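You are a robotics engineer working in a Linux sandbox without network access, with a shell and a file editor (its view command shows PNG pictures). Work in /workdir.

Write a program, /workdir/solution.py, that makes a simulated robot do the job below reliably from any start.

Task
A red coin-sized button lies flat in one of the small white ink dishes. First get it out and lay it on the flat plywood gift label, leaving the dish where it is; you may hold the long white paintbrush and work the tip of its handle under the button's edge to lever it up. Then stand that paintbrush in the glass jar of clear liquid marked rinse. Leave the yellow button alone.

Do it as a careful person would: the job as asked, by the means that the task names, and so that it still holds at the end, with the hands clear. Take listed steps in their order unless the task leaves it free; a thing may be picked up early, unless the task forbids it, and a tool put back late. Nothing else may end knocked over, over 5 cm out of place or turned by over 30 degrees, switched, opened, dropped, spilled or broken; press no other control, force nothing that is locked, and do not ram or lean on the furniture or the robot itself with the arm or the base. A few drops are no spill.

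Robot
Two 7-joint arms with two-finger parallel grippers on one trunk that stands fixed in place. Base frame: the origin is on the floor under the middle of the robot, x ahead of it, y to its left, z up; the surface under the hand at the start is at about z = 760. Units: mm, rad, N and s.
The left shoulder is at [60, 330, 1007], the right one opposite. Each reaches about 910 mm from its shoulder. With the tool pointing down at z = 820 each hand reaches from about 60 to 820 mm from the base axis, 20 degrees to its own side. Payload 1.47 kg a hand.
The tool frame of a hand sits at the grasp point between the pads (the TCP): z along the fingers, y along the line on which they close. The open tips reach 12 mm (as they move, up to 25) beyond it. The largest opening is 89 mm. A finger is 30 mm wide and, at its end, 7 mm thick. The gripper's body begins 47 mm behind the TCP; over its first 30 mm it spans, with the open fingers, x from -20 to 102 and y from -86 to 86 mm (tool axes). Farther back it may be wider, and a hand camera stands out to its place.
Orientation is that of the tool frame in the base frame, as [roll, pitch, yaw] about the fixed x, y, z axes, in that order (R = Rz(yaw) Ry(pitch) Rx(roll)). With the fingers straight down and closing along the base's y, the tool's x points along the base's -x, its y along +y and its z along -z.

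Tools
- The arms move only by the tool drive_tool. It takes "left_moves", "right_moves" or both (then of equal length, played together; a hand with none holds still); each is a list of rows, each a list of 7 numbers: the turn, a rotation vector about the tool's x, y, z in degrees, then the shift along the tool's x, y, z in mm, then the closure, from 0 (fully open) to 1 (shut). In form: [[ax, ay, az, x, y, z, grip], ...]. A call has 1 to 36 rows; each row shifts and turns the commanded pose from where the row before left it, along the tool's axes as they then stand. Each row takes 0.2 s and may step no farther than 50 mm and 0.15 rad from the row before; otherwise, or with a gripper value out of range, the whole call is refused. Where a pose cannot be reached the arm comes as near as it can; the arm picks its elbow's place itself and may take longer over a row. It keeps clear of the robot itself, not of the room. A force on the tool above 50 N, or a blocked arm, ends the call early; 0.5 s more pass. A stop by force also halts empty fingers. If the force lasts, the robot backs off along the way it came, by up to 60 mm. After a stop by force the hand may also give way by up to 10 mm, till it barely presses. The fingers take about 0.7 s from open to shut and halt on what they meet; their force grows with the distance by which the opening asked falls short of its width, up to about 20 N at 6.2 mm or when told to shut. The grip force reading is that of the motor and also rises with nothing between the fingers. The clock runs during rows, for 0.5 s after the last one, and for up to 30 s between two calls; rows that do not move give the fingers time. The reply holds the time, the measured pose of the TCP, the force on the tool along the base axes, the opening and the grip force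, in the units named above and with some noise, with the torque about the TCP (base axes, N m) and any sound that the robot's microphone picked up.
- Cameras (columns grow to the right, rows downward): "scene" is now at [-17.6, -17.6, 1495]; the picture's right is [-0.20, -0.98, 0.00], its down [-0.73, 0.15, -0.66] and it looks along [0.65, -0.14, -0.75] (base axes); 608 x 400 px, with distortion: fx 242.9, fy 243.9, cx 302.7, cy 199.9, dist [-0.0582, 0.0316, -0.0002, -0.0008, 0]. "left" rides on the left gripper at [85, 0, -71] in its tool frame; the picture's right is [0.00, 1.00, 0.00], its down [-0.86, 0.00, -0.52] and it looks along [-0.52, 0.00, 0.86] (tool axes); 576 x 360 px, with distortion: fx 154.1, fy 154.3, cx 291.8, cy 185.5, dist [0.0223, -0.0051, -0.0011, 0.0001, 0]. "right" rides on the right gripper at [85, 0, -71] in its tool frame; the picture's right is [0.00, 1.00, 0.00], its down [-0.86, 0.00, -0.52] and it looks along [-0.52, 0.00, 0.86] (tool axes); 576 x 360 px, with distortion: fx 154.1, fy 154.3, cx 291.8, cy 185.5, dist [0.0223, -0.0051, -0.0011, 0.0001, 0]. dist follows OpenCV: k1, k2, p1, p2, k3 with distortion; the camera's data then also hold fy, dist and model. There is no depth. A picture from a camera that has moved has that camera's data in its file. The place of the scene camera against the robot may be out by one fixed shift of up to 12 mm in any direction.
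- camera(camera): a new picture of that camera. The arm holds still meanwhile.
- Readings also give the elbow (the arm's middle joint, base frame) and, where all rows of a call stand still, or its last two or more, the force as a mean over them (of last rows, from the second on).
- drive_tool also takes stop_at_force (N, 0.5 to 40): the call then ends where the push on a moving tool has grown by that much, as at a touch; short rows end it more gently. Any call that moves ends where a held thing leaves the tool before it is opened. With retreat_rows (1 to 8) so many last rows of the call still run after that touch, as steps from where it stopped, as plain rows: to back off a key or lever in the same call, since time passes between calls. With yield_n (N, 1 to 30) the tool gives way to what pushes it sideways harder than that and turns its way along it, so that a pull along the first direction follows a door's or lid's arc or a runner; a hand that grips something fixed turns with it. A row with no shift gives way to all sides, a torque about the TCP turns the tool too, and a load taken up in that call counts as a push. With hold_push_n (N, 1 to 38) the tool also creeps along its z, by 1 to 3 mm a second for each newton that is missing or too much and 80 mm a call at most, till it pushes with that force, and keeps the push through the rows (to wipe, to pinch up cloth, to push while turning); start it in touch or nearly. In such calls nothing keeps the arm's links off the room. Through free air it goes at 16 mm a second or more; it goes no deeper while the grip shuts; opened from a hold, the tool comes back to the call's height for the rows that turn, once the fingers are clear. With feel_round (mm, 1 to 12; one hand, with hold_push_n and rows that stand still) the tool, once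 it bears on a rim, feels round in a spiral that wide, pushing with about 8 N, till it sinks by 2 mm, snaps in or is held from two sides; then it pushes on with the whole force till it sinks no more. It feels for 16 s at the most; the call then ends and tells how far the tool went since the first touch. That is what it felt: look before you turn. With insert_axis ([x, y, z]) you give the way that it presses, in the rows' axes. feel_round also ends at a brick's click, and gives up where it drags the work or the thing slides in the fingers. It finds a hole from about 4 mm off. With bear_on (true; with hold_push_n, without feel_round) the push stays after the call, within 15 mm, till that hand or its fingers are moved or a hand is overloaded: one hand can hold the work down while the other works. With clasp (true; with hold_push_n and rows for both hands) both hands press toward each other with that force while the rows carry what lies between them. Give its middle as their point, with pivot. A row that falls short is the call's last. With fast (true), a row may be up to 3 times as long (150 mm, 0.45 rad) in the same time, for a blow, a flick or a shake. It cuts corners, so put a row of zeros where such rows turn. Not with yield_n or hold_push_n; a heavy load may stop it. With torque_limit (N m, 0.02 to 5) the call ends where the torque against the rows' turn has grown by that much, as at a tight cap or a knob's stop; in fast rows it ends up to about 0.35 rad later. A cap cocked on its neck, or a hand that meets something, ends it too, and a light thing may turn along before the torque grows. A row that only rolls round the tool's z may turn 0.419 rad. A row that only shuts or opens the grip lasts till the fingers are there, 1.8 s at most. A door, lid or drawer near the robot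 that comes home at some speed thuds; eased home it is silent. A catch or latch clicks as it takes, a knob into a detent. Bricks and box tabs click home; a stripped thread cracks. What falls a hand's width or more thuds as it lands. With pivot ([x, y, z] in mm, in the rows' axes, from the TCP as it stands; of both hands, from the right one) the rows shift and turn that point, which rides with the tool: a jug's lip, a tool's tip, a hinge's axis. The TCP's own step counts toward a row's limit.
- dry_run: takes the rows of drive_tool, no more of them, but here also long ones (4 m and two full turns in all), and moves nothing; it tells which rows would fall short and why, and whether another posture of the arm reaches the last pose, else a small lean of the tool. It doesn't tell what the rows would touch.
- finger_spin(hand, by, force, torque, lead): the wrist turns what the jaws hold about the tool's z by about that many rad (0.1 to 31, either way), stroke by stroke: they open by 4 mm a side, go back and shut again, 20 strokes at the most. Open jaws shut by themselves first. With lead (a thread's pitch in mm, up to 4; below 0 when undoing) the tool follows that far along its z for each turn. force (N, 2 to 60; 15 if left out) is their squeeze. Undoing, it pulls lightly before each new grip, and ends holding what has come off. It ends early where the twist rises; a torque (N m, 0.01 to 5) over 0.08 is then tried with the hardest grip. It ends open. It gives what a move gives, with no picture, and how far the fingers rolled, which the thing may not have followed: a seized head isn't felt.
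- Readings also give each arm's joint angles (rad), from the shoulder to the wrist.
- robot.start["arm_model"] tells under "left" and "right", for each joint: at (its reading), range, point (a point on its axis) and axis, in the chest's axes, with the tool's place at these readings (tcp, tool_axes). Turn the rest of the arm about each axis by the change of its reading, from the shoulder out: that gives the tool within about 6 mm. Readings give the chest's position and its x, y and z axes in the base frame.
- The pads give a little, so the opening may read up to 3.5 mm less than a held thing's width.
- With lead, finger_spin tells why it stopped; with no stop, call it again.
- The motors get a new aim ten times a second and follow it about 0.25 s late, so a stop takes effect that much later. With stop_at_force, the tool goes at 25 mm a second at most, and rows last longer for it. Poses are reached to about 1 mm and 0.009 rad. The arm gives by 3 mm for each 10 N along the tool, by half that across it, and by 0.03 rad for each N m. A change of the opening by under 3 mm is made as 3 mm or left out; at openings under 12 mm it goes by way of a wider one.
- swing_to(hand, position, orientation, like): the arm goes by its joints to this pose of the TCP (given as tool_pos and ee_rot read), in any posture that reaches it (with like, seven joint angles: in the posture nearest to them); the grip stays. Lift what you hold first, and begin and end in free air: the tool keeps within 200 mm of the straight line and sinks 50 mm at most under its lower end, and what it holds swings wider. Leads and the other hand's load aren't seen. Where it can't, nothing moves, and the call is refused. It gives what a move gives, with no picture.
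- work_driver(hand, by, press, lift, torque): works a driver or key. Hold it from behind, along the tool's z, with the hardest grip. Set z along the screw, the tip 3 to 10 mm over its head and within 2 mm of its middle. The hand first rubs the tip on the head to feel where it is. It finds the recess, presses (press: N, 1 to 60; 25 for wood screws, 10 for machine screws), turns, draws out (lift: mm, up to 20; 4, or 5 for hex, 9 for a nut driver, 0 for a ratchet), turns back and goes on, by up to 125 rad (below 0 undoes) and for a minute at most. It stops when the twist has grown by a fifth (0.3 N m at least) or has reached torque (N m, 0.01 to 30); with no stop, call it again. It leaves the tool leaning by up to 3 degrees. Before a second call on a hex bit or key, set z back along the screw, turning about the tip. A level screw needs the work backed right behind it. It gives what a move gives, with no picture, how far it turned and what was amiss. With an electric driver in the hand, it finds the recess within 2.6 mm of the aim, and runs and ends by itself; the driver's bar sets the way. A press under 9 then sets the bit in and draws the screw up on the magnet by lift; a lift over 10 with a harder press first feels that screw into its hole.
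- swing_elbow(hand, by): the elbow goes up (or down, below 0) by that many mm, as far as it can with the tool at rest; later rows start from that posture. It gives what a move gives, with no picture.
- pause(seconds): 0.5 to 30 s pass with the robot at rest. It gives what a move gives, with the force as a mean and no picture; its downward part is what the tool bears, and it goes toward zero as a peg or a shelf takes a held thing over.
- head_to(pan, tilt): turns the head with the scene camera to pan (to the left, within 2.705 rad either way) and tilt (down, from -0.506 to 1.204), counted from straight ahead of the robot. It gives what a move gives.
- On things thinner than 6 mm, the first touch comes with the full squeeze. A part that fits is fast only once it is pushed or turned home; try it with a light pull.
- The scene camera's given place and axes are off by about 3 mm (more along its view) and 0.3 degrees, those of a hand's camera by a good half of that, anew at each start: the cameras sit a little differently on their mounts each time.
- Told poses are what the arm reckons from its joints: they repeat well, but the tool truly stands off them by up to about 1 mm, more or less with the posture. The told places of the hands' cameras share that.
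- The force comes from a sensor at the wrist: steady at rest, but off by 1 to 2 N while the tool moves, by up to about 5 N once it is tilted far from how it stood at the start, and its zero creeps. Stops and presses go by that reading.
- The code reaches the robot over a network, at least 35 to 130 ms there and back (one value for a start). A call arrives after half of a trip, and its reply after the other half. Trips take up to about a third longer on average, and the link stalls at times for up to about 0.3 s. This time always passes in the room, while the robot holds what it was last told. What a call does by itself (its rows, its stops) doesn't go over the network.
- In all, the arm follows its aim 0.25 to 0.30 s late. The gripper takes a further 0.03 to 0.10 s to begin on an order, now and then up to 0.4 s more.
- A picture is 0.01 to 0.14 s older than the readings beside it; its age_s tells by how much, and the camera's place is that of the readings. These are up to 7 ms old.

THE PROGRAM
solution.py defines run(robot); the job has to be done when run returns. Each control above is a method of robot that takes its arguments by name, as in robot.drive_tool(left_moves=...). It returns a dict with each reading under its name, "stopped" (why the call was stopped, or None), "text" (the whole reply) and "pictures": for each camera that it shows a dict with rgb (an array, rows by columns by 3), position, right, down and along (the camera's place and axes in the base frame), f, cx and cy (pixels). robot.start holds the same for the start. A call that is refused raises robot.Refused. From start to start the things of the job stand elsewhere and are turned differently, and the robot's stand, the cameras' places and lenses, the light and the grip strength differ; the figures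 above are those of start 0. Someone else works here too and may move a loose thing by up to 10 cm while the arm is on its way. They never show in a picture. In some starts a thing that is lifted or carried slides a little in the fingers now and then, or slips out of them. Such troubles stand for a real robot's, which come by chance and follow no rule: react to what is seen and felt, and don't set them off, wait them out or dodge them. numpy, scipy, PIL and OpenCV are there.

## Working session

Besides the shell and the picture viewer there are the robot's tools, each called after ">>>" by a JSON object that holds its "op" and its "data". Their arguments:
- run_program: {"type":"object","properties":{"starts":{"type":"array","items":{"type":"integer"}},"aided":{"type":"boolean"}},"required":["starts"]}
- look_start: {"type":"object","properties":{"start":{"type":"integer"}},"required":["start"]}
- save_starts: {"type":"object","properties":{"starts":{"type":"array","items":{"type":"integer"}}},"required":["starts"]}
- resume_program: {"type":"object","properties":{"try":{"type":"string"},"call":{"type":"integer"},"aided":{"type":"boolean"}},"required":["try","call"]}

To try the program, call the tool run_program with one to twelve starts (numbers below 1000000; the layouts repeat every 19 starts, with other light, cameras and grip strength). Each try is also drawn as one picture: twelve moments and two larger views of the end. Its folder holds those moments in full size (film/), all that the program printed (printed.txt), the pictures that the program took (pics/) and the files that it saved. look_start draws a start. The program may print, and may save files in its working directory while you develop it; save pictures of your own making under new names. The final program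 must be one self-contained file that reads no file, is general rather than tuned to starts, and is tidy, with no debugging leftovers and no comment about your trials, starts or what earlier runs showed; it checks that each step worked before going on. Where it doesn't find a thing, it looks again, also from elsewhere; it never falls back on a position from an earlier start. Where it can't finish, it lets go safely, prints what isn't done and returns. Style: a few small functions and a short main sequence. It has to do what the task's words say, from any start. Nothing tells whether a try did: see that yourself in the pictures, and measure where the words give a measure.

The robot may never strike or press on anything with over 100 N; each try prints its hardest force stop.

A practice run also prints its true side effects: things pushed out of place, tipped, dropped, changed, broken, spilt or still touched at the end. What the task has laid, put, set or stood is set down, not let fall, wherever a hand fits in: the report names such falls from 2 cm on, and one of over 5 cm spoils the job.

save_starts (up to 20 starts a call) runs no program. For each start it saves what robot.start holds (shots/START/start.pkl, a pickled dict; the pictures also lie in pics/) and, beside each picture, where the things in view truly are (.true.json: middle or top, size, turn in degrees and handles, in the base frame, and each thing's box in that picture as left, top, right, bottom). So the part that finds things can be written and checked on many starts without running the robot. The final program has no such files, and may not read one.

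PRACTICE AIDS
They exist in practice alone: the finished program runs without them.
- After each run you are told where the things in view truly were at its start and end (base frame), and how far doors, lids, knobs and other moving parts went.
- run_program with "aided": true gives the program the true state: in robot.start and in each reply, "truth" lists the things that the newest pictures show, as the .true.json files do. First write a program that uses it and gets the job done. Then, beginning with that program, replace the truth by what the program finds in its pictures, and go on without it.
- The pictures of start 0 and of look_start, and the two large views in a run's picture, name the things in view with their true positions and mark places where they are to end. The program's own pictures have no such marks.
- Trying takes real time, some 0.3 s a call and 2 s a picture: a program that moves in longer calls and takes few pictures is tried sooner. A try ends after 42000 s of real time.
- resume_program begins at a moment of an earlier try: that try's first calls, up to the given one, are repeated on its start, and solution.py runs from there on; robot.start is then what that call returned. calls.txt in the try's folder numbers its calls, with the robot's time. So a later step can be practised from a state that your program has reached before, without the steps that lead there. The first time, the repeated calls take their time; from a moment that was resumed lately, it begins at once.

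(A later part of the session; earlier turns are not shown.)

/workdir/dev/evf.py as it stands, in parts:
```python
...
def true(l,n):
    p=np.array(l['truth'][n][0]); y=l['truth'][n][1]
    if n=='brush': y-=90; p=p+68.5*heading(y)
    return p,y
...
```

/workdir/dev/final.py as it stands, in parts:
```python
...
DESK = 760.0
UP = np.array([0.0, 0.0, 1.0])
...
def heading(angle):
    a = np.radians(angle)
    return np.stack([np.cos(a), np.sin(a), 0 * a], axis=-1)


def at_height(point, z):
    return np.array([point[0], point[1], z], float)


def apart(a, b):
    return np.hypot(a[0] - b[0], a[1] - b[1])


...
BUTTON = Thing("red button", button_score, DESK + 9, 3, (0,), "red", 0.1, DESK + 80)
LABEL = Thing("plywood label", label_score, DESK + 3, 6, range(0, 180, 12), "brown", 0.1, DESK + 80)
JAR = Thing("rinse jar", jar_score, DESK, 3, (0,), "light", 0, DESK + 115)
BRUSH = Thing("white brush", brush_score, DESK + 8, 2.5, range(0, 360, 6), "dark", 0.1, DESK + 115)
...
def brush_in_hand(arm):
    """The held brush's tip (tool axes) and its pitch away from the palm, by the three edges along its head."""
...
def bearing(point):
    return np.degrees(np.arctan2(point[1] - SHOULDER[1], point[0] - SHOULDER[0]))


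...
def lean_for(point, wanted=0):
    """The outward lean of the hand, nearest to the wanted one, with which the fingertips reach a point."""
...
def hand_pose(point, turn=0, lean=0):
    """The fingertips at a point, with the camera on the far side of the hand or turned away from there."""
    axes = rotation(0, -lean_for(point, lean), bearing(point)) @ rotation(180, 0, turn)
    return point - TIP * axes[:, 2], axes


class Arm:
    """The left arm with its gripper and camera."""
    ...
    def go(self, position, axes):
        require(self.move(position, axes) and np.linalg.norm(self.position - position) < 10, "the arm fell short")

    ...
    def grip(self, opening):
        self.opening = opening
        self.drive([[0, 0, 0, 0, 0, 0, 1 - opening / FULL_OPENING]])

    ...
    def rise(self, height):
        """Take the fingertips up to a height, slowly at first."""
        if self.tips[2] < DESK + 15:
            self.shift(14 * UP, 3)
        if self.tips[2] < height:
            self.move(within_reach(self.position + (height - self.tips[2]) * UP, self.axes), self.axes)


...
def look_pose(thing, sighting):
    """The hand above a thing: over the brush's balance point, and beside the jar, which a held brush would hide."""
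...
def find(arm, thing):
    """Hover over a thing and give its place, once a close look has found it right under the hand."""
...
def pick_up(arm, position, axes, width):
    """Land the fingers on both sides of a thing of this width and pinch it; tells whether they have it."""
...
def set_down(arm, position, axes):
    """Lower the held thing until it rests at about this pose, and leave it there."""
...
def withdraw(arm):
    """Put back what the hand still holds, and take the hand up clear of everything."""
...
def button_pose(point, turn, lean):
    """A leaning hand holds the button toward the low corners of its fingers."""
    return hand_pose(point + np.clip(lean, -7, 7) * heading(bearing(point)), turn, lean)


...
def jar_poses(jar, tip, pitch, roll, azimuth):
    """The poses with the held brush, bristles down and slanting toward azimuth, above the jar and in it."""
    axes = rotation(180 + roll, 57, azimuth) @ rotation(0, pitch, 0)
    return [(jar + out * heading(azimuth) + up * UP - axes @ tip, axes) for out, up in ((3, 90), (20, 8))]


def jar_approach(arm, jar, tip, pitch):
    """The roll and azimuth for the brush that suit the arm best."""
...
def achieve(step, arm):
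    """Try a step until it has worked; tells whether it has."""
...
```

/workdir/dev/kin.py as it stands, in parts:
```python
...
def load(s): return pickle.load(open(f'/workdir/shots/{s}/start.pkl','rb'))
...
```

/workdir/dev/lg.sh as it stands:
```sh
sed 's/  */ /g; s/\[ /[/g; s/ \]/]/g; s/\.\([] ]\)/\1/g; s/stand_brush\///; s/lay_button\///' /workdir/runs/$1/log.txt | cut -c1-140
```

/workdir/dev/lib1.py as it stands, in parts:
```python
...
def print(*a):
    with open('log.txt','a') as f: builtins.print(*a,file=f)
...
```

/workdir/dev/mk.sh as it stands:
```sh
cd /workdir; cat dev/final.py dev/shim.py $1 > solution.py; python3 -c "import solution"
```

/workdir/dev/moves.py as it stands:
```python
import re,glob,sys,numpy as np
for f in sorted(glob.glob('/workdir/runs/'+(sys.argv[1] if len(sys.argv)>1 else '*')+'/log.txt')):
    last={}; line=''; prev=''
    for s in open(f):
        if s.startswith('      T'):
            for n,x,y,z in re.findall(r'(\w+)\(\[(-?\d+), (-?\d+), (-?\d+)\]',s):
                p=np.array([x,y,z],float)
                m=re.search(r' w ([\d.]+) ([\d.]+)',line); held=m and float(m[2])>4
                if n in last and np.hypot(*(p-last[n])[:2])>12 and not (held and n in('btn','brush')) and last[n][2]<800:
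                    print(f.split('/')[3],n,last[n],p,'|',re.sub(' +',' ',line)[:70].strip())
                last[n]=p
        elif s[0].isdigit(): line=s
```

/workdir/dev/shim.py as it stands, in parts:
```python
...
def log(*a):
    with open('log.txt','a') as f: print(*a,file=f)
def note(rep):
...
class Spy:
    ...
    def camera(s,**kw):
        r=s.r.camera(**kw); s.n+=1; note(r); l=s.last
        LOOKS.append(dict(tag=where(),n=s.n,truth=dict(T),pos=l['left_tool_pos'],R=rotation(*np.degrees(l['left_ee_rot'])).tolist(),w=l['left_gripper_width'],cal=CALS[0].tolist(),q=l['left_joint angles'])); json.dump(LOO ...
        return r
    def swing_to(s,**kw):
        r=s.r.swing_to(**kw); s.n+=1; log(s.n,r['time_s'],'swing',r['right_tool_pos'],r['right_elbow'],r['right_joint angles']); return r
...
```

>>> {"op": "run_program", "data": {"starts": [7,14,17,18,22,23,26,8], "aided": true}}

```text
start 7: the program ran to its end; ended at 169 s after 109 calls; force stops 0; side effects: none; picture: runs/011_start7/film.png
truly, at the start (base frame, mm): red two-hole button middle [699.0, 134.0, 768.0], turned -90.0 degrees; plywood gift label middle [334.0, 182.0, 761.0], turned -88.0 degrees; white filbert brush middle [661.0, 77.0, 767.0], turned 47.0 degrees; rinse jar middle [387.0, -162.0, 792.0], turned -13.0 degrees; platform lid middle [561.0, 329.0, 774.0], turned to -0.2 degrees (shut 0.0, open 172.0); stamping platform middle [562.0, 331.0, 769.0], turned -90.0 degrees; yellow two-hole button middle [350.0, 0.0, 762.0], turned -90.0 degrees
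truly, at the end (base frame, mm): red two-hole button middle [334.0, 183.0, 765.0], turned -112.0 degrees; plywood gift label middle [334.0, 182.0, 761.0], turned -88.0 degrees; white filbert brush middle [430.0, -145.0, 853.0], turned -65.0 degrees; rinse jar middle [387.0, -162.0, 792.0], turned -13.0 degrees; yellow two-hole button middle [350.0, 0.0, 762.0], turned -90.0 degrees; unglazed tile coaster middle [540.0, -335.0, 764.0], turned -90.0 degrees; grey foam cleaning dauber middle [580.0, -420.0, 795.0], turned -90.0 degrees; clean mixing dish middle [660.0, -335.0, 767.0], turned -90.0 degrees; spray pump middle [760.0, -223.0, 858.0], slid to -0.0 (shut 0.0, open 6.0); felt ink dauber middle [640.0, -420.0, 795.0], turned -90.0 degrees
truly, parts that move: platform lid turns from 0 (shut) to 172 (open) degrees: -0.2 at the start, -0.2 to -0.2 on the way, -0.2 at the end; spray pump slides from 0 (shut) to 6 (open) mm: -0 at the start, -0 to -0 on the way, -0 at the end
Setback: the held thing slipped out.

start 14: the program ran to its end; ended at 176 s after 118 calls; force stops 0; side effects: none; picture: runs/011_start14/film.png
truly, at the start (base frame, mm): red two-hole button middle [749.0, 134.0, 768.0], turned -90.0 degrees; plywood gift label middle [337.0, 142.0, 761.0], turned -61.0 degrees; white filbert brush middle [711.0, 77.0, 767.0], turned 47.0 degrees; rinse jar middle [536.0, 39.0, 792.0], turned 87.0 degrees; yellow two-hole button middle [400.0, 0.0, 762.0], turned -90.0 degrees; platform lid middle [611.0, 329.0, 774.0], turned to -0.2 degrees (shut 0.0, open 172.0)
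truly, at the end (base frame, mm): red two-hole button middle [334.0, 143.0, 765.0], turned 16.0 degrees; plywood gift label middle [337.0, 142.0, 761.0], turned -61.0 degrees; white filbert brush middle [556.0, 81.0, 852.0], turned -20.0 degrees; rinse jar middle [536.0, 39.0, 792.0], turned 87.0 degrees; yellow two-hole button middle [400.0, 0.0, 762.0], turned -90.0 degrees; stained paper towel middle [758.0, -3.0, 762.0], its own corners [[612.0, 86.0, 762.0], [620.0, -103.0, 762.0], [904.0, -91.0, 762.0], [897.0, 98.0, 762.0]], 100% lying open; white card middle [762.0, 1.0, 763.0], its own corners [[708.0, 71.0, 763.0], [707.0, -69.0, 763.0], [815.0, -70.0, 763.0], [816.0, 70.0, 763.0]], 100% lying open; craft mat middle [761.0, -5.0, 761.0], turned -90.0 degrees; dish of thinned peach ink middle [749.0, 134.0, 769.0], turned -90.0 degrees; platform lid middle [611.0, 329.0, 774.0], turned to -0.2 degrees (shut 0.0, open 172.0); three-colour ink swatch middle [782.0, 215.0, 761.0], its own corners [[750.0, 246.0, 760.0], [750.0, 183.0, 762.0], [813.0, 183.0, 762.0], [813.0, 246.0, 760.0]], 100% lying open; unglazed tile coaster middle [590.0, -335.0, 764.0], turned -90.0 degrees; alcohol spray bottle middle [810.0, -223.0, 803.0], turned -90.0 degrees; stamping platform middle [612.0, 331.0, 769.0], turned -90.0 degrees; dish of thinned rose ink middle [843.0, 131.0, 769.0], turned -90.0 degrees
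truly, parts that move: platform lid turns from 0 (shut) to 172 (open) degrees: -0.2 at the start, -0.2 to -0.2 on the way, -0.2 at the end; spray pump slides from 0 (shut) to 6 (open) mm: -0 at the start, -0 to -0 on the way, -0 at the end
Setback: the held thing slipped out.

start 17: the program ran to its end; ended at 118 s after 78 calls; force stops 0; side effects: none; picture: runs/011_start17/film.png
truly, at the start (base frame, mm): red two-hole button middle [749.0, 84.0, 768.0], turned -90.0 degrees; plywood gift label middle [432.0, 37.0, 761.0], turned 176.0 degrees; white filbert brush middle [711.0, 28.0, 767.0], turned 47.0 degrees; rinse jar middle [485.0, -89.0, 792.0], turned 168.0 degrees; yellow two-hole button middle [400.0, -50.0, 762.0], turned -90.0 degrees; platform lid middle [611.0, 279.0, 774.0], turned to -0.2 degrees (shut 0.0, open 172.0); stamping platform middle [612.0, 281.0, 769.0], turned -90.0 degrees
truly, at the end (base frame, mm): red two-hole button middle [431.0, 38.0, 765.0], turned -109.0 degrees; plywood gift label middle [432.0, 37.0, 761.0], turned 176.0 degrees; white filbert brush middle [522.0, -60.0, 852.0], turned -59.0 degrees; rinse jar middle [485.0, -89.0, 792.0], turned 168.0 degrees; yellow two-hole button middle [400.0, -50.0, 762.0], turned -90.0 degrees; unglazed tile coaster middle [590.0, -385.0, 764.0], turned -90.0 degrees; stained paper towel middle [758.0, -52.0, 762.0], its own corners [[612.0, 37.0, 762.0], [619.0, -152.0, 762.0], [904.0, -141.0, 762.0], [897.0, 48.0, 762.0]], 100% lying open; craft mat middle [761.0, -55.0, 761.0], turned -90.0 degrees; white card middle [762.0, -49.0, 763.0], its own corners [[708.0, 22.0, 763.0], [707.0, -118.0, 763.0], [815.0, -119.0, 763.0], [816.0, 21.0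, 763.0]], 100% lying open; rose ink cap middle [816.0, -207.0, 843.0], turned -90.0 degrees; spray pump middle [810.0, -273.0, 858.0], slid to -0.0 (shut 0.0, open 6.0); dish of thinned peach ink middle [749.0, 84.0, 769.0], turned -90.0 degrees; rose ink bottle middle [816.0, -207.0, 811.0], turned -90.0 degrees
truly, parts that move: platform lid turns from 0 (shut) to 172 (open) degrees: -0.2 at the start, -0.2 to -0.2 on the way, -0.2 at the end; spray pump slides from 0 (shut) to 6 (open) mm: -0 at the start, -0 to -0 on the way, -0 at the end

start 18: the program ran to its end; ended at 145 s after 103 calls; force stops 0; side effects: none; picture: runs/011_start18/film.png
truly, at the start (base frame, mm): red two-hole button middle [699.0, 34.0, 768.0], turned -90.0 degrees; plywood gift label middle [418.0, 233.0, 761.0], turned 72.0 degrees; white filbert brush middle [661.0, -22.0, 767.0], turned 47.0 degrees; rinse jar middle [475.0, -236.0, 792.0], turned 40.0 degrees; yellow two-hole button middle [350.0, -100.0, 762.0], turned -90.0 degrees; platform lid middle [561.0, 229.0, 774.0], turned to -0.2 degrees (shut 0.0, open 172.0); stamping platform middle [562.0, 231.0, 769.0], turned -90.0 degrees
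truly, at the end (base frame, mm): plywood gift label middle [418.0, 233.0, 761.0], turned 72.0 degrees; white filbert brush middle [521.0, -230.0, 853.0], turned -88.0 degrees; rinse jar middle [475.0, -236.0, 792.0], turned 40.0 degrees; yellow two-hole button middle [350.0, -100.0, 762.0], turned -90.0 degrees; unglazed tile coaster middle [540.0, -435.0, 764.0], turned -90.0 degrees; spray pump middle [760.0, -323.0, 858.0], slid to -0.0 (shut 0.0, open 6.0); rose ink cap middle [766.0, -257.0, 843.0], turned -90.0 degrees; grey foam cleaning dauber middle [580.0, -520.0, 795.0], turned -90.0 degrees; clean mixing dish middle [660.0, -435.0, 767.0], turned -90.0 degrees; stained paper towel middle [708.0, -102.0, 762.0], its own corners [[563.0, -12.0, 762.0], [569.0, -201.0, 762.0], [854.0, -191.0, 762.0], [847.0, -2.0, 762.0]], 100% lying open; craft mat middle [711.0, -105.0, 761.0], turned -90.0 degrees; rose ink bottle middle [766.0, -257.0, 811.0], turned -90.0 degrees; alcohol spray bottle middle [760.0, -323.0, 803.0], turned -90.0 degrees; white card middle [712.0, -98.0, 763.0], its own corners [[659.0, -28.0, 763.0], [657.0, -168.0, 763.0], [765.0, -169.0, 763.0], [767.0, -29.0, 763.0]], 100% lying open; peach ink cap middle [808.0, -261.0, 843.0], turned -90.0 degrees; felt ink dauber middle [640.0, -520.0, 795.0], turned -90.0 degrees
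truly, parts that move: platform lid turns from 0 (shut) to 172 (open) degrees: -0.2 at the start, -0.2 to -0.2 on the way, -0.2 at the end; ink pad lid turns from 0 (shut) to 180 (open) degrees: 180 at the start, 180 to 180 on the way, 180 at the end; spray pump slides from 0 (shut) to 6 (open) mm: -0 at the start, -0 to -0 on the way, -0 at the end
Setback: the held thing slipped out.

start 22: the program ran to its end; ended at 111 s after 78 calls; force stops 0; side effects: none; picture: runs/011_start22/film.png
truly, at the start (base frame, mm): red two-hole button middle [749.0, 84.0, 768.0], turned -90.0 degrees; plywood gift label middle [343.0, 89.0, 761.0], turned 37.0 degrees; white filbert brush middle [711.0, 28.0, 767.0], turned 47.0 degrees; rinse jar middle [472.0, -100.0, 792.0], turned 122.0 degrees; platform lid middle [611.0, 279.0, 774.0], turned to -0.2 degrees (shut 0.0, open 172.0); stamping platform middle [612.0, 281.0, 769.0], turned -90.0 degrees; yellow two-hole button middle [400.0, -50.0, 762.0], turned -90.0 degrees; black ink cube lid middle [750.0, 260.0, 776.0], turned -90.0 degrees; black ink cube middle [750.0, 260.0, 768.0], turned -90.0 degrees
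truly, at the end (base frame, mm): red two-hole button middle [344.0, 89.0, 765.0], turned -112.0 degrees; plywood gift label middle [343.0, 89.0, 761.0], turned 37.0 degrees; white filbert brush middle [511.0, -75.0, 853.0], turned -57.0 degrees; rinse jar middle [472.0, -100.0, 792.0], turned 122.0 degrees; yellow two-hole button middle [400.0, -50.0, 762.0], turned -90.0 degrees; unglazed tile coaster middle [590.0, -385.0, 764.0], turned -90.0 degrees; stained paper towel middle [758.0, -52.0, 762.0], its own corners [[612.0, 37.0, 762.0], [620.0, -152.0, 762.0], [904.0, -141.0, 762.0], [897.0, 48.0, 762.0]], 100% lying open; craft mat middle [761.0, -55.0, 761.0], turned -90.0 degrees; white card middle [762.0, -49.0, 763.0], its own corners [[709.0, 21.0, 763.0], [708.0, -118.0, 763.0], [816.0, -119.0, 763.0], [817.0, 20.0, 763.0]], 100% lying open; rose ink cap middle [816.0, -207.0, 843.0], turned -90.0 degrees; spray pump middle [810.0, -273.0, 858.0], slid to -0.0 (shut 0.0, open 6.0)
truly, parts that move: platform lid turns from 0 (shut) to 172 (open) degrees: -0.2 at the start, -0.2 to -0.2 on the way, -0.2 at the end; spray pump slides from 0 (shut) to 6 (open) mm: -0 at the start, -0 to -0 on the way, -0 at the end

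start 23: the program ran to its end; ended at 121 s after 80 calls; force stops 0; side effects: none; picture: runs/011_start23/film.png
truly, at the start (base frame, mm): red two-hole button middle [699.0, 84.0, 768.0], turned -90.0 degrees; plywood gift label middle [297.0, 102.0, 761.0], turned 107.0 degrees; white filbert brush middle [661.0, 27.0, 767.0], turned 47.0 degrees; rinse jar middle [277.0, -80.0, 792.0], turned -55.0 degrees; yellow two-hole button middle [350.0, -50.0, 762.0], turned -90.0 degrees; unglazed tile coaster middle [540.0, -385.0, 764.0], turned -90.0 degrees; rose ink cap middle [766.0, -207.0, 843.0], turned -90.0 degrees; spray pump middle [760.0, -273.0, 858.0], slid to -0.0 (shut 0.0, open 6.0); platform lid middle [561.0, 279.0, 774.0], turned to -0.2 degrees (shut 0.0, open 172.0); stained paper towel middle [708.0, -52.0, 762.0], its own corners [[562.0, 36.0, 762.0], [570.0, -153.0, 762.0], [854.0, -141.0, 762.0], [847.0, 48.0, 762.0]], 100% lying open; craft mat middle [711.0, -55.0, 761.0], turned -90.0 degrees; white card middle [712.0, -49.0, 763.0], its own corners [[659.0, 21.0, 762.0], [658.0, -119.0, 763.0], [766.0, -119.0, 763.0], [767.0, 20.0, 763.0]], 100% lying open; stamping platform middle [562.0, 281.0, 769.0], turned -90.0 degrees; rose ink bottle middle [766.0, -207.0, 811.0], turned -90.0 degrees; alcohol spray bottle middle [760.0, -273.0, 803.0], turned -90.0 degrees; clean mixing dish middle [660.0, -385.0, 767.0], turned -90.0 degrees
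truly, at the end (base frame, mm): red two-hole button middle [297.0, 102.0, 765.0], turned -113.0 degrees; plywood gift label middle [297.0, 102.0, 761.0], turned 107.0 degrees; white filbert brush middle [321.0, -63.0, 852.0], turned -90.0 degrees; rinse jar middle [277.0, -80.0, 792.0], turned -55.0 degrees
truly, parts that move: spray pump slides from 0 (shut) to 6 (open) mm: -0 at the start, -0 to -0 on the way, -0 at the end; platform lid turns from 0 (shut) to 172 (open) degrees: -0.2 at the start, -0.2 to -0.2 on the way, -0.2 at the end

start 26: the program ran to its end; ended at 117 s after 80 calls; force stops 0; side effects: none; picture: runs/011_start26/film.png
truly, at the start (base frame, mm): red two-hole button middle [699.0, 134.0, 768.0], turned -90.0 degrees; plywood gift label middle [334.0, 182.0, 761.0], turned -88.0 degrees; white filbert brush middle [661.0, 77.0, 767.0], turned 47.0 degrees; rinse jar middle [387.0, -162.0, 792.0], turned -13.0 degrees; yellow two-hole button middle [350.0, 0.0, 762.0], turned -90.0 degrees; platform lid middle [561.0, 329.0, 774.0], turned to -0.2 degrees (shut 0.0, open 172.0); stamping platform middle [562.0, 331.0, 769.0], turned -90.0 degrees; unglazed tile coaster middle [540.0, -335.0, 764.0], turned -90.0 degrees; spray pump middle [760.0, -223.0, 858.0], slid to -0.0 (shut 0.0, open 6.0); rose ink cap middle [766.0, -157.0, 843.0], turned -90.0 degrees; grey foam cleaning dauber middle [580.0, -420.0, 795.0], turned -90.0 degrees; clean mixing dish middle [660.0, -335.0, 767.0], turned -90.0 degrees; stained paper towel middle [708.0, -2.0, 762.0], its own corners [[562.0, 86.0, 762.0], [570.0, -103.0, 762.0], [855.0, -91.0, 762.0], [847.0, 98.0, 762.0]], 100% lying open; rose ink bottle middle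 [766.0, -157.0, 811.0], turned -90.0 degrees; craft mat middle [711.0, -5.0, 761.0], turned -90.0 degrees; white card middle [712.0, 1.0, 763.0], its own corners [[659.0, 71.0, 762.0], [658.0, -69.0, 763.0], [766.0, -69.0, 763.0], [767.0, 70.0, 763.0]], 100% lying open
truly, at the end (base frame, mm): red two-hole button middle [335.0, 183.0, 765.0], turned -101.0 degrees; plywood gift label middle [334.0, 182.0, 761.0], turned -88.0 degrees; white filbert brush middle [422.0, -131.0, 852.0], turned -41.0 degrees; rinse jar middle [387.0, -162.0, 792.0], turned -13.0 degrees; yellow two-hole button middle [350.0, 0.0, 762.0], turned -90.0 degrees; unglazed tile coaster middle [540.0, -335.0, 764.0], turned -90.0 degrees; grey foam cleaning dauber middle [580.0, -420.0, 795.0], turned -90.0 degrees; clean mixing dish middle [660.0, -335.0, 767.0], turned -90.0 degrees; felt ink dauber middle [640.0, -420.0, 795.0], turned -90.0 degrees; spray pump middle [760.0, -223.0, 858.0], slid to -0.0 (shut 0.0, open 6.0)
truly, parts that move: platform lid turns from 0 (shut) to 172 (open) degrees: -0.2 at the start, -0.2 to -0.2 on the way, -0.2 at the end; spray pump slides from 0 (shut) to 6 (open) mm: -0 at the start, -0 to -0 on the way, -0 at the end

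start 8: the program ran to its end; ended at 115 s after 78 calls; force stops 0; side effects: none; picture: runs/011_start8/film.png
truly, at the start (base frame, mm): red two-hole button middle [749.0, 84.0, 768.0], turned -90.0 degrees; plywood gift label middle [557.0, -5.0, 761.0], turned 99.0 degrees; white filbert brush middle [711.0, 28.0, 767.0], turned 47.0 degrees; rinse jar middle [477.0, -344.0, 792.0], turned 139.0 degrees; yellow two-hole button middle [400.0, -50.0, 762.0], turned -90.0 degrees; platform lid middle [611.0, 279.0, 774.0], turned to -0.2 degrees (shut 0.0, open 172.0); stamping platform middle [612.0, 281.0, 769.0], turned -90.0 degrees
truly, at the end (base frame, mm): white filbert brush middle [522.0, -358.0, 852.0], turned -113.0 degrees; rinse jar middle [477.0, -344.0, 792.0], turned 139.0 degrees; unglazed tile coaster middle [590.0, -385.0, 764.0], turned -90.0 degrees; grey foam cleaning dauber middle [630.0, -470.0, 795.0], turned -90.0 degrees; felt ink dauber middle [690.0, -470.0, 795.0], turned -90.0 degrees; clean mixing dish middle [710.0, -385.0, 767.0], turned -90.0 degrees; yellow two-hole button middle [400.0, -50.0, 762.0], turned -90.0 degrees; spray pump middle [810.0, -273.0, 858.0], slid to -0.0 (shut 0.0, open 6.0); rose ink cap middle [816.0, -207.0, 843.0], turned -90.0 degrees; alcohol spray bottle middle [810.0, -273.0, 803.0], turned -90.0 degrees
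truly, parts that move: platform lid turns from 0 (shut) to 172 (open) degrees: -0.2 at the start, -0.2 to -0.2 on the way, -0.2 at the end; spray pump slides from 0 (shut) to 6 (open) mm: -0 at the start, -0 to -0 on the way, -0 at the end; top pedestal drawer slides from 0 (shut) to 455 (open) mm: -0 at the start, -0 to -0 on the way, -0 at the end
```

```bash
cd /workdir && for r in 7 14 18; do echo == $r; sh dev/lg.sh 011_start$r | grep -B2 -A1 -E "left the tool|the held|SETBACK" | cut -c1-100; done; for r in 7 14 17 18 22 23 26 8; do tail -1 runs/011_start$r/log.txt | cut -c1-150; done; python3 dev/moves.py '011*'
```

```text
== 7
35 60.1 set_down/land [335.5 182.2 798.8] [-180 0 -28] w 23.5 18.0 F [0.4 0.4 0.2] 
 T btn([334, 183, 775], -101, 0)
36 64.1 set_down/land/touch [336.2 181.9 792.3] [-180 0 -28] w 21.1 0.0 F [0 0.5 1.7] stopped in row
 T btn([333, 170, 765], -114, 0)
== 14
29 48.3 rise [742.8 134.6 866] [180 0 -16] w 23.6 18.0 F [0.2 0 -0.2] 
 T btn([742, 136, 842], -90, 0)
30 49.7 find [641.8 135.9 865] [180 0 -21] w 22.0 0.0 F [-0.1 0.6 -0.2] stopped in row 4 (left hand)
 T btn([675, 128, 768], 22, 158)
== 18
29 47.8 rise [699.9 34.5 864] [-180 0 -25] w 24.0 17.3 F [-0.1 -0.1 0] 
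 T btn([699, 35, 840], -90, 0)
30 50.3 find [471.3 197 865.6] [180 0 -17] w 22.0 0.0 F [-0.2 -0.2 0] stopped in row 10 (left hand):
 T btn([514, 170, 778], -114, 0)
END {'btn': ([334, 183, 765], -112, 0), 'label': ([334, 182, 761], -88, 0), 'brush': ([430, -145, 853], -65, 139), 'jar': ([387, -162, 792], -13, 0), 
END {'btn': ([334, 143, 765], 16, 180), 'label': ([337, 142, 761], -61, 0), 'brush': ([556, 81, 852], -20, 139), 'jar': ([536, 39, 792], 87, 0), 'yel'
END {'btn': ([431, 38, 765], -109, 0), 'label': ([432, 37, 761], 176, 0), 'brush': ([522, -60, 852], -59, 139), 'jar': ([485, -89, 792], 168, 0), 'yel
END {'btn': ([424, 232, 765], -110, 0), 'label': ([418, 233, 761], 72, 0), 'brush': ([521, -230, 853], -88, 139), 'jar': ([475, -236, 792], 40, 0), 'y
END {'btn': ([344, 89, 765], -112, 0), 'label': ([343, 89, 761], 37, 0), 'brush': ([511, -75, 853], -57, 139), 'jar': ([472, -100, 792], 122, 0), 'yel
END {'btn': ([297, 102, 765], -113, 0), 'label': ([297, 102, 761], 107, 0), 'brush': ([321, -63, 852], -90, 139), 'jar': ([277, -80, 792], -55, 0), 'y
END {'btn': ([335, 183, 765], -101, 0), 'label': ([334, 182, 761], -88, 0), 'brush': ([422, -131, 852], -41, 139), 'jar': ([387, -162, 792], -13, 0), 
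END {'btn': ([558, -4, 765], -105, 0), 'label': ([557, -5, 761], 99, 0), 'brush': ([522, -358, 852], -113, 139), 'jar': ([477, -344, 792], 139, 0), 'y
011_start7 btn [334. 183. 775.] [333. 170. 765.] | 36 64.1 set_down/land/touch [336.2 181.9 792.3] [-180 0 -28] w 21.1 0.
```

View /workdir/runs/011_start14/film.png

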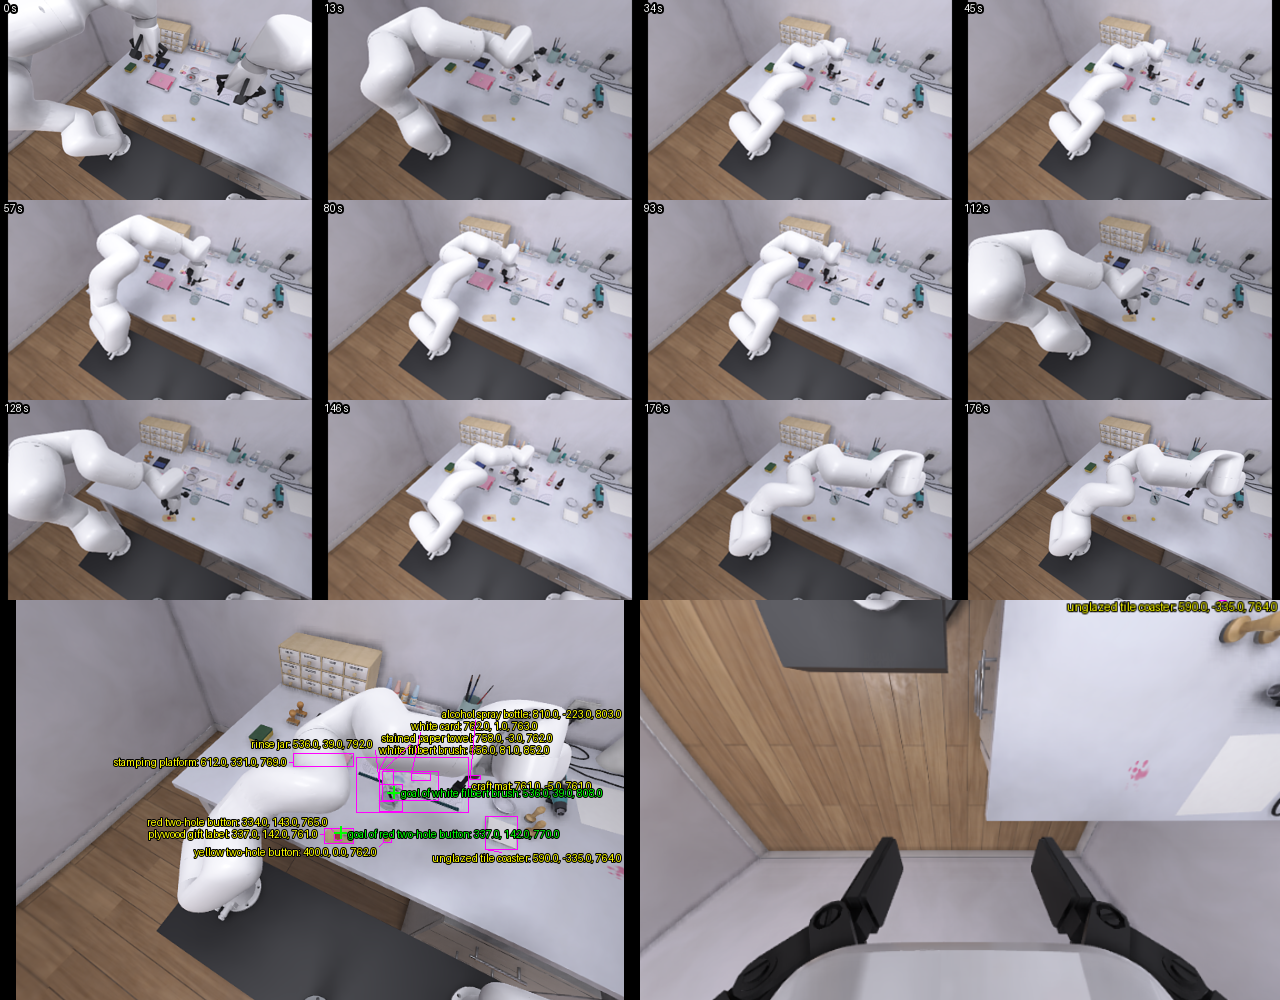

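```bash
cd /workdir && sh dev/lg.sh 011_start14 | sed -n '/^30 /,/^78 /p' | grep -v "grip\|rise" | cut -c1-105; echo; sh dev/lg.sh 011_start18 | sed -n '/^30 /,/^70 /p' | grep  "btn\|touch" | cut -c1-105
```

```text
30 49.7 find [641.8 135.9 865] [180 0 -21] w 22.0 0.0 F [-0.1 0.6 -0.2] stopped in row 4 (left hand): the
 T btn([675, 128, 768], 22, 158)
32 54.5 find [337.8 140.6 864.8] [-180 0 -34] w 22.0 0.1 F [0 0.4 0.3] 
 SEE label 130 0.92 [337.2 140.6] 120 err [0.2 -1.4]
34 57.1 free_button/find [574 98.2 899.3] [180 0 -25] w 22.0 0.1 F [-0.1 0.4 0] 
 SEE jar 130 1.33 [535.5 37.9] 0 err [-0.5 -1.1]
36 58.9 free_button/find [715 70.2 900.6] [-180 -1 -43] w 22.0 0.1 F [-0.2 0.2 0.3] 
 SEE brush 130 0.91 [760.4 28.2] 317 err [-0.7 -2]
38 60.5 free_button/find [748.7 133.3 864.9] [180 -2 -16] w 22.0 0.0 F [0.1 0.1 -0.2] 
 SEE btn 130 0.02 [786.9 7.6] 0 err [111.9 -120.4]
40 63.3 free_button/find/candidates [528.5 22 1035.6] [-179 -30 -34] w 22.0 0.0 F [0 -0.1 -1.3] 
 SEE btn 450 0.64 [676.2 125.9] 0 err [1.2 -2.1]
42 65.9 free_button/find [675.9 125.8 864.6] [180 0 -18] w 22.0 0.1 F [-0.5 -0.1 0.1] 
 SEE btn 130 1.01 [675.5 126.7] 0 err [0.5 -1.3]
 SEE dish 75 0.98 [749 132.3] 0 err [-0 -1.7]
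46 68.0 free_button/land [677.3 132.6 865.3] [180 0 -18] w 0.0 22.4 F [-0.1 0.3 -0.1] 
47 71.3 free_button/land [677.7 134.2 805.8] [-180 0 -18] w 0.0 22.8 F [0 0.4 0.1] 
48 76.3 free_button/land/touch [678 134.1 793.9] [-180 0 -18] w 0.0 22.5 F [0.1 0.5 0.2] TOUCH
 T btn([675, 128, 768], 23, 156) brush([711, 77, 768], 47, 88)
49 79.5 free_button [684.3 157.9 790.3] [-180 0 -18] w 0.0 22.5 F [-0.8 -0.2 2.5] 
 T btn([680, 146, 764], 26, 179) brush([710, 77, 767], 50, 89)
 T btn([680, 146, 764], 26, 180)
52 83.8 free_button/find [716.5 70 900.5] [-180 -1 -43] w 0.0 22.3 F [0.3 0.5 0.3] 
 SEE brush 130 0.9 [763.4 31.4] 320 err [0.9 -1.6]
54 86.3 free_button/find [676.3 125.4 864.1] [180 0 -18] w 0.0 22.9 F [-0.1 0.4 0] 
 SEE btn 130 1.2 [682.5 144] 0 err [2.5 -2]
56 88.1 free_button/find [682 144.7 865.3] [-180 0 -17] w 0.0 22.8 F [-0.2 0.1 -0.1] 
 SEE btn 130 1.09 [682.3 144.7] 0 err [2.3 -1.3]
 SEE dish 75 1.12 [748.6 132] 0 err [-0.4 -2]
60 90.2 pick_up/land [682.7 144.9 862.9] [-180 0 -17] w 30.8 0.1 F [0.1 0.1 -0.4] 
61 93.3 pick_up/land [683 145 802.8] [180 0 -16] w 30.8 0.1 F [-0.3 0.5 0] 
62 99.7 pick_up/land/touch [682.5 145.1 787] [180 0 -16] w 30.8 0.2 F [-0.3 0.4 0.6] TOUCH
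63 100.5 pick_up [682.6 145.2 787.9] [180 0 -16] w 30.8 0.1 F [0.1 0.2 0] 
66 104.8 pick_up/touch [682.8 145 787.3] [180 0 -16] w 24.8 0.0 F [-0.1 0.5 0.4] TOUCH
 T btn([680, 146, 777], 26, 180)
 T btn([679, 146, 841], 26, 180)
70 112.2 find [338 141.4 863.9] [-180 0 -34] w 23.6 16.6 F [0.2 0.6 -0.4] 
 T btn([336, 144, 840], 16, 180)
 SEE label 130 0.92 [337.4 141] 120 err [0.4 -1]
72 113.1 set_down/land [337.7 140.1 858.4] [-180 0 -34] w 23.6 16.3 F [0 0.6 -0.4] 
 T btn([335, 142, 835], 16, 180)
73 116.3 set_down/land [336.6 140.9 798.6] [180 0 -34] w 23.6 16.4 F [-0.2 0.5 -0.3] 
 T btn([335, 143, 775], 16, 179)
74 120.8 set_down/land/touch [336.9 140.8 788.4] [180 0 -34] w 23.6 16.7 F [0 0.2 -0.2] TOUCH
 T btn([334, 143, 765], 16, 180)
76 123.0 set_down [336.8 140.8 789.5] [180 0 -34] w 26.8 0.1 F [-0.2 0.2 -0.4] 

 T btn([514, 170, 778], -114, 0)
 SEE btn 130 0.03 [738.3 -90.7] 0 err [224.3 -260.7]
 SEE btn 450 0.58 [514.4 174.6] 0 err [0.4 4.6]
 SEE btn 130 0.65 [509.5 172.2] 0 err [-4.5 2.2]
48 74.3 pick_up/land/touch [510 171.7 800.7] [180 0 -19] w 31.2 0.0 F [-0.4 -0.1 0.6] TOUCH
52 78.5 pick_up/touch [509.8 171.5 801] [180 0 -19] w 25.2 0.0 F [0 -0.1 1] TOUCH
 T btn([513, 170, 841], -114, 0)
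 T btn([424, 232, 842], -110, 0)
 T btn([425, 233, 834], -110, 0)
 T btn([424, 232, 775], -110, 0)
59 90.7 set_down/land/touch [420.5 232.9 788.3] [-180 0 -15] w 24.0 17.6 F [-0.2 -0.5 0.5] TOUCH
 T btn([424, 232, 765], -110, 0)
 SEE btn 130 1.29 [426.8 231.6] 0 err [2.8 -0.4]
 SEE btn 130 1.29 [427.3 231.5] 0 err [3.3 -0.5]
78 115.4 pick_up/land/touch [667.6 -27.8 788.3] [-180 -1 -42] w 26.8 0.1 F [-0.1 -0.3 0.8] TOUCH
85 122.8 pick_up/touch [667.6 -28.4 788.3] [-180 -1 -42] w 10.8 0.1 F [0 -0.4 0.8] TOUCH
END {'btn': ([424, 232, 765], -110, 0), 'label': ([418, 233, 761], 72, 0), 'brush': ([521, -230, 853], -8
```

```bash
cd /workdir && python3 - <<'E'
import json,glob
d=json.load(open(sorted(glob.glob('shots/0/pics/*scene.true.json'))[0]))
d=d if isinstance(d,list) else d.get('things',d)
for o in d:
    if 'platform' in o['name'] or 'dish' in o['name']: print(o['name'],o['centre'],o['size'])
for k in range(19):
    T={}
    for f in glob.glob(f'shots/{k}/pics/*.true.json'):
        d=json.load(open(f)); d=d if isinstance(d,list) else d.get('things',d)
        for o in d: T[o['name']]=[int(x) for x in o['centre'][:2]]
    print(k,T.get('plywood gift label'),T.get('rinse jar'),T.get('red two-hole button'),end=' | ')
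E
```

```text
Traceback (most recent call last):
  File "<stdin>", line 5, in <module>
KeyError: 'size'
```

```bash
cd /workdir && python3 - <<'E'
import json,glob
d=json.load(open(sorted(glob.glob('shots/0/pics/*scene.true.json'))[0]))
d=d if isinstance(d,list) else d.get('things',d)
for o in d:
    if 'stamping platform' in o['name']: print(o)
for k in range(19):
    T={}
    for f in glob.glob(f'shots/{k}/pics/*.true.json'):
        d=json.load(open(f)); d=d if isinstance(d,list) else d.get('things',d)
        for o in d: T[o['name']]=[int(x) for x in o['centre'][:2]]
    print(k,T.get('plywood gift label'),T.get('rinse jar'),T.get('red two-hole button'),end=' | ')
E
```

```text
{'name': 'stamping platform', 'centre': [612.0, 281.0, 769.0], 'size': [190.0, 150.0, 19.0], 'yaw': -90.0, 'tilt': 0, 'foot_top_z': [760.0, 779.0], 'box': [161, 197, 218, 237]}
0 [304, 13] [349, -199] [749, 84] | 1 [314, -16] [489, -179] [749, 34] | 2 [311, 58] [501, -38] [699, 34] | 3 [343, 89] [472, -100] [749, 84] | 4 [297, 102] [277, -80] [699, 84] | 5 [360, 258] [473, 55] [699, 134] | 6 [382, 304] [504, 50] [699, 134] | 7 [334, 182] [387, -162] [699, 134] | 8 [557, -5] [477, -344] [749, 84] | 9 [325, 23] [460, -177] [749, 134] | 10 [484, 73] [346, -110] [749, 34] | 11 [498, 74] [320, 58] [749, 134] | 12 [427, 221] [514, -270] [749, 84] | 13 [449, -19] [392, 111] [699, 84] | 14 [337, 142] [536, 39] [749, 134] | 15 [416, -188] [408, -318] [749, 34] | 16 [515, 79] [486, -339] [749, 34] | 17 [432, 37] [485, -89] [749, 84] | 18 [418, 233] [475, -236] [699, 34] | 
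```

```bash
cd /workdir && cat > dev/stress.py <<'E'


# ======== stress harness
def put_button(arm, spot, direction):
    button = at_height(find(arm, BUTTON).at, DESK + 18); lean = lean_for(button)
    arm.grip(31); assert pick_up(arm, *button_pose(button, 0, lean), 24); arm.rise(BUTTON.hover)
    spot = at_height(spot, DESK + 3); turn = (direction - bearing(spot) + 90) % 180 - 90
    set_down(arm, *button_pose(spot, turn, lean))
def drop_brush(arm, how):
    arm.grip(26.5)
    position, axes = look_pose(BRUSH, find(arm, BRUSH))
    assert pick_up(arm, position + (DESK + 18 - BRUSH.hover) * UP, axes, 10); arm.rise(BRUSH.hover)
    jar = arm.seen[JAR].at
    if how == 'look': find(arm, JAR)
    elif how in ('above', 'tilted'):
        find(arm, JAR); b = brush_in_hand(arm); way = jar_approach(arm, jar, *b)
        arm.go(*jar_poses(jar + (how == 'tilted') * np.array([60, 60, 0]), *b, *way)[0])
    else: arm.go(*hand_pose(at_height(how, BRUSH.hover), how[2]))
    arm.taken_at = None; arm.grip(20); arm.robot.r.pause(seconds=1); log('DROPPED'); withdraw(arm); note(arm.robot.camera(camera='scene'))
def run(robot):
    robot = Spy(robot); arm = Arm(robot)
    robot.swing_to(hand="right", position=[200, -600, 1080], orientation=[np.pi, 0, np.pi / 2], like=robot.start["right_joint angles"])
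    label, jar, dish = find(arm, LABEL), find(arm, JAR).at, find(arm, BUTTON).at
    key = min(CASES, key=lambda k: apart(k, label.at))
    (spot, direction), how = CASES[key](label, jar, dish)
    log('CASE', key, spot, direction, how)
    put_button(arm, spot, direction); withdraw(arm); log('PLACED')
    ok = achieve(lay_button, arm)
    if ok and how is not None:
        drop_brush(arm, how); ok = achieve(stand_brush, arm)
    withdraw(arm); note(robot.camera(camera='scene')); log('END', ok, T)
CASES = {
    (304, 13): lambda l, j, d: ((j + 51 * heading(90), 90), (560, -60, 0)),
    (314, -16): lambda l, j, d: ((d + [-130, 102 - 17, 0], 90), (700, 20, 60)),
    (311, 58): lambda l, j, d: ((d + 56 * heading(120), 120), 'look'),
    (343, 89): lambda l, j, d: ((l.at + 27 * heading(l.yaw + 90), 0), (520, 60, 160)),
    (498, 74): lambda l, j, d: ((j + 51 * heading(0), 0), 'tilted'),
    (449, -19): lambda l, j, d: ((d + [-212 - 17, 160, 0], 0), 'above'),
}
E
sh dev/mk.sh dev/stress.py
```

```text
(no output)
```

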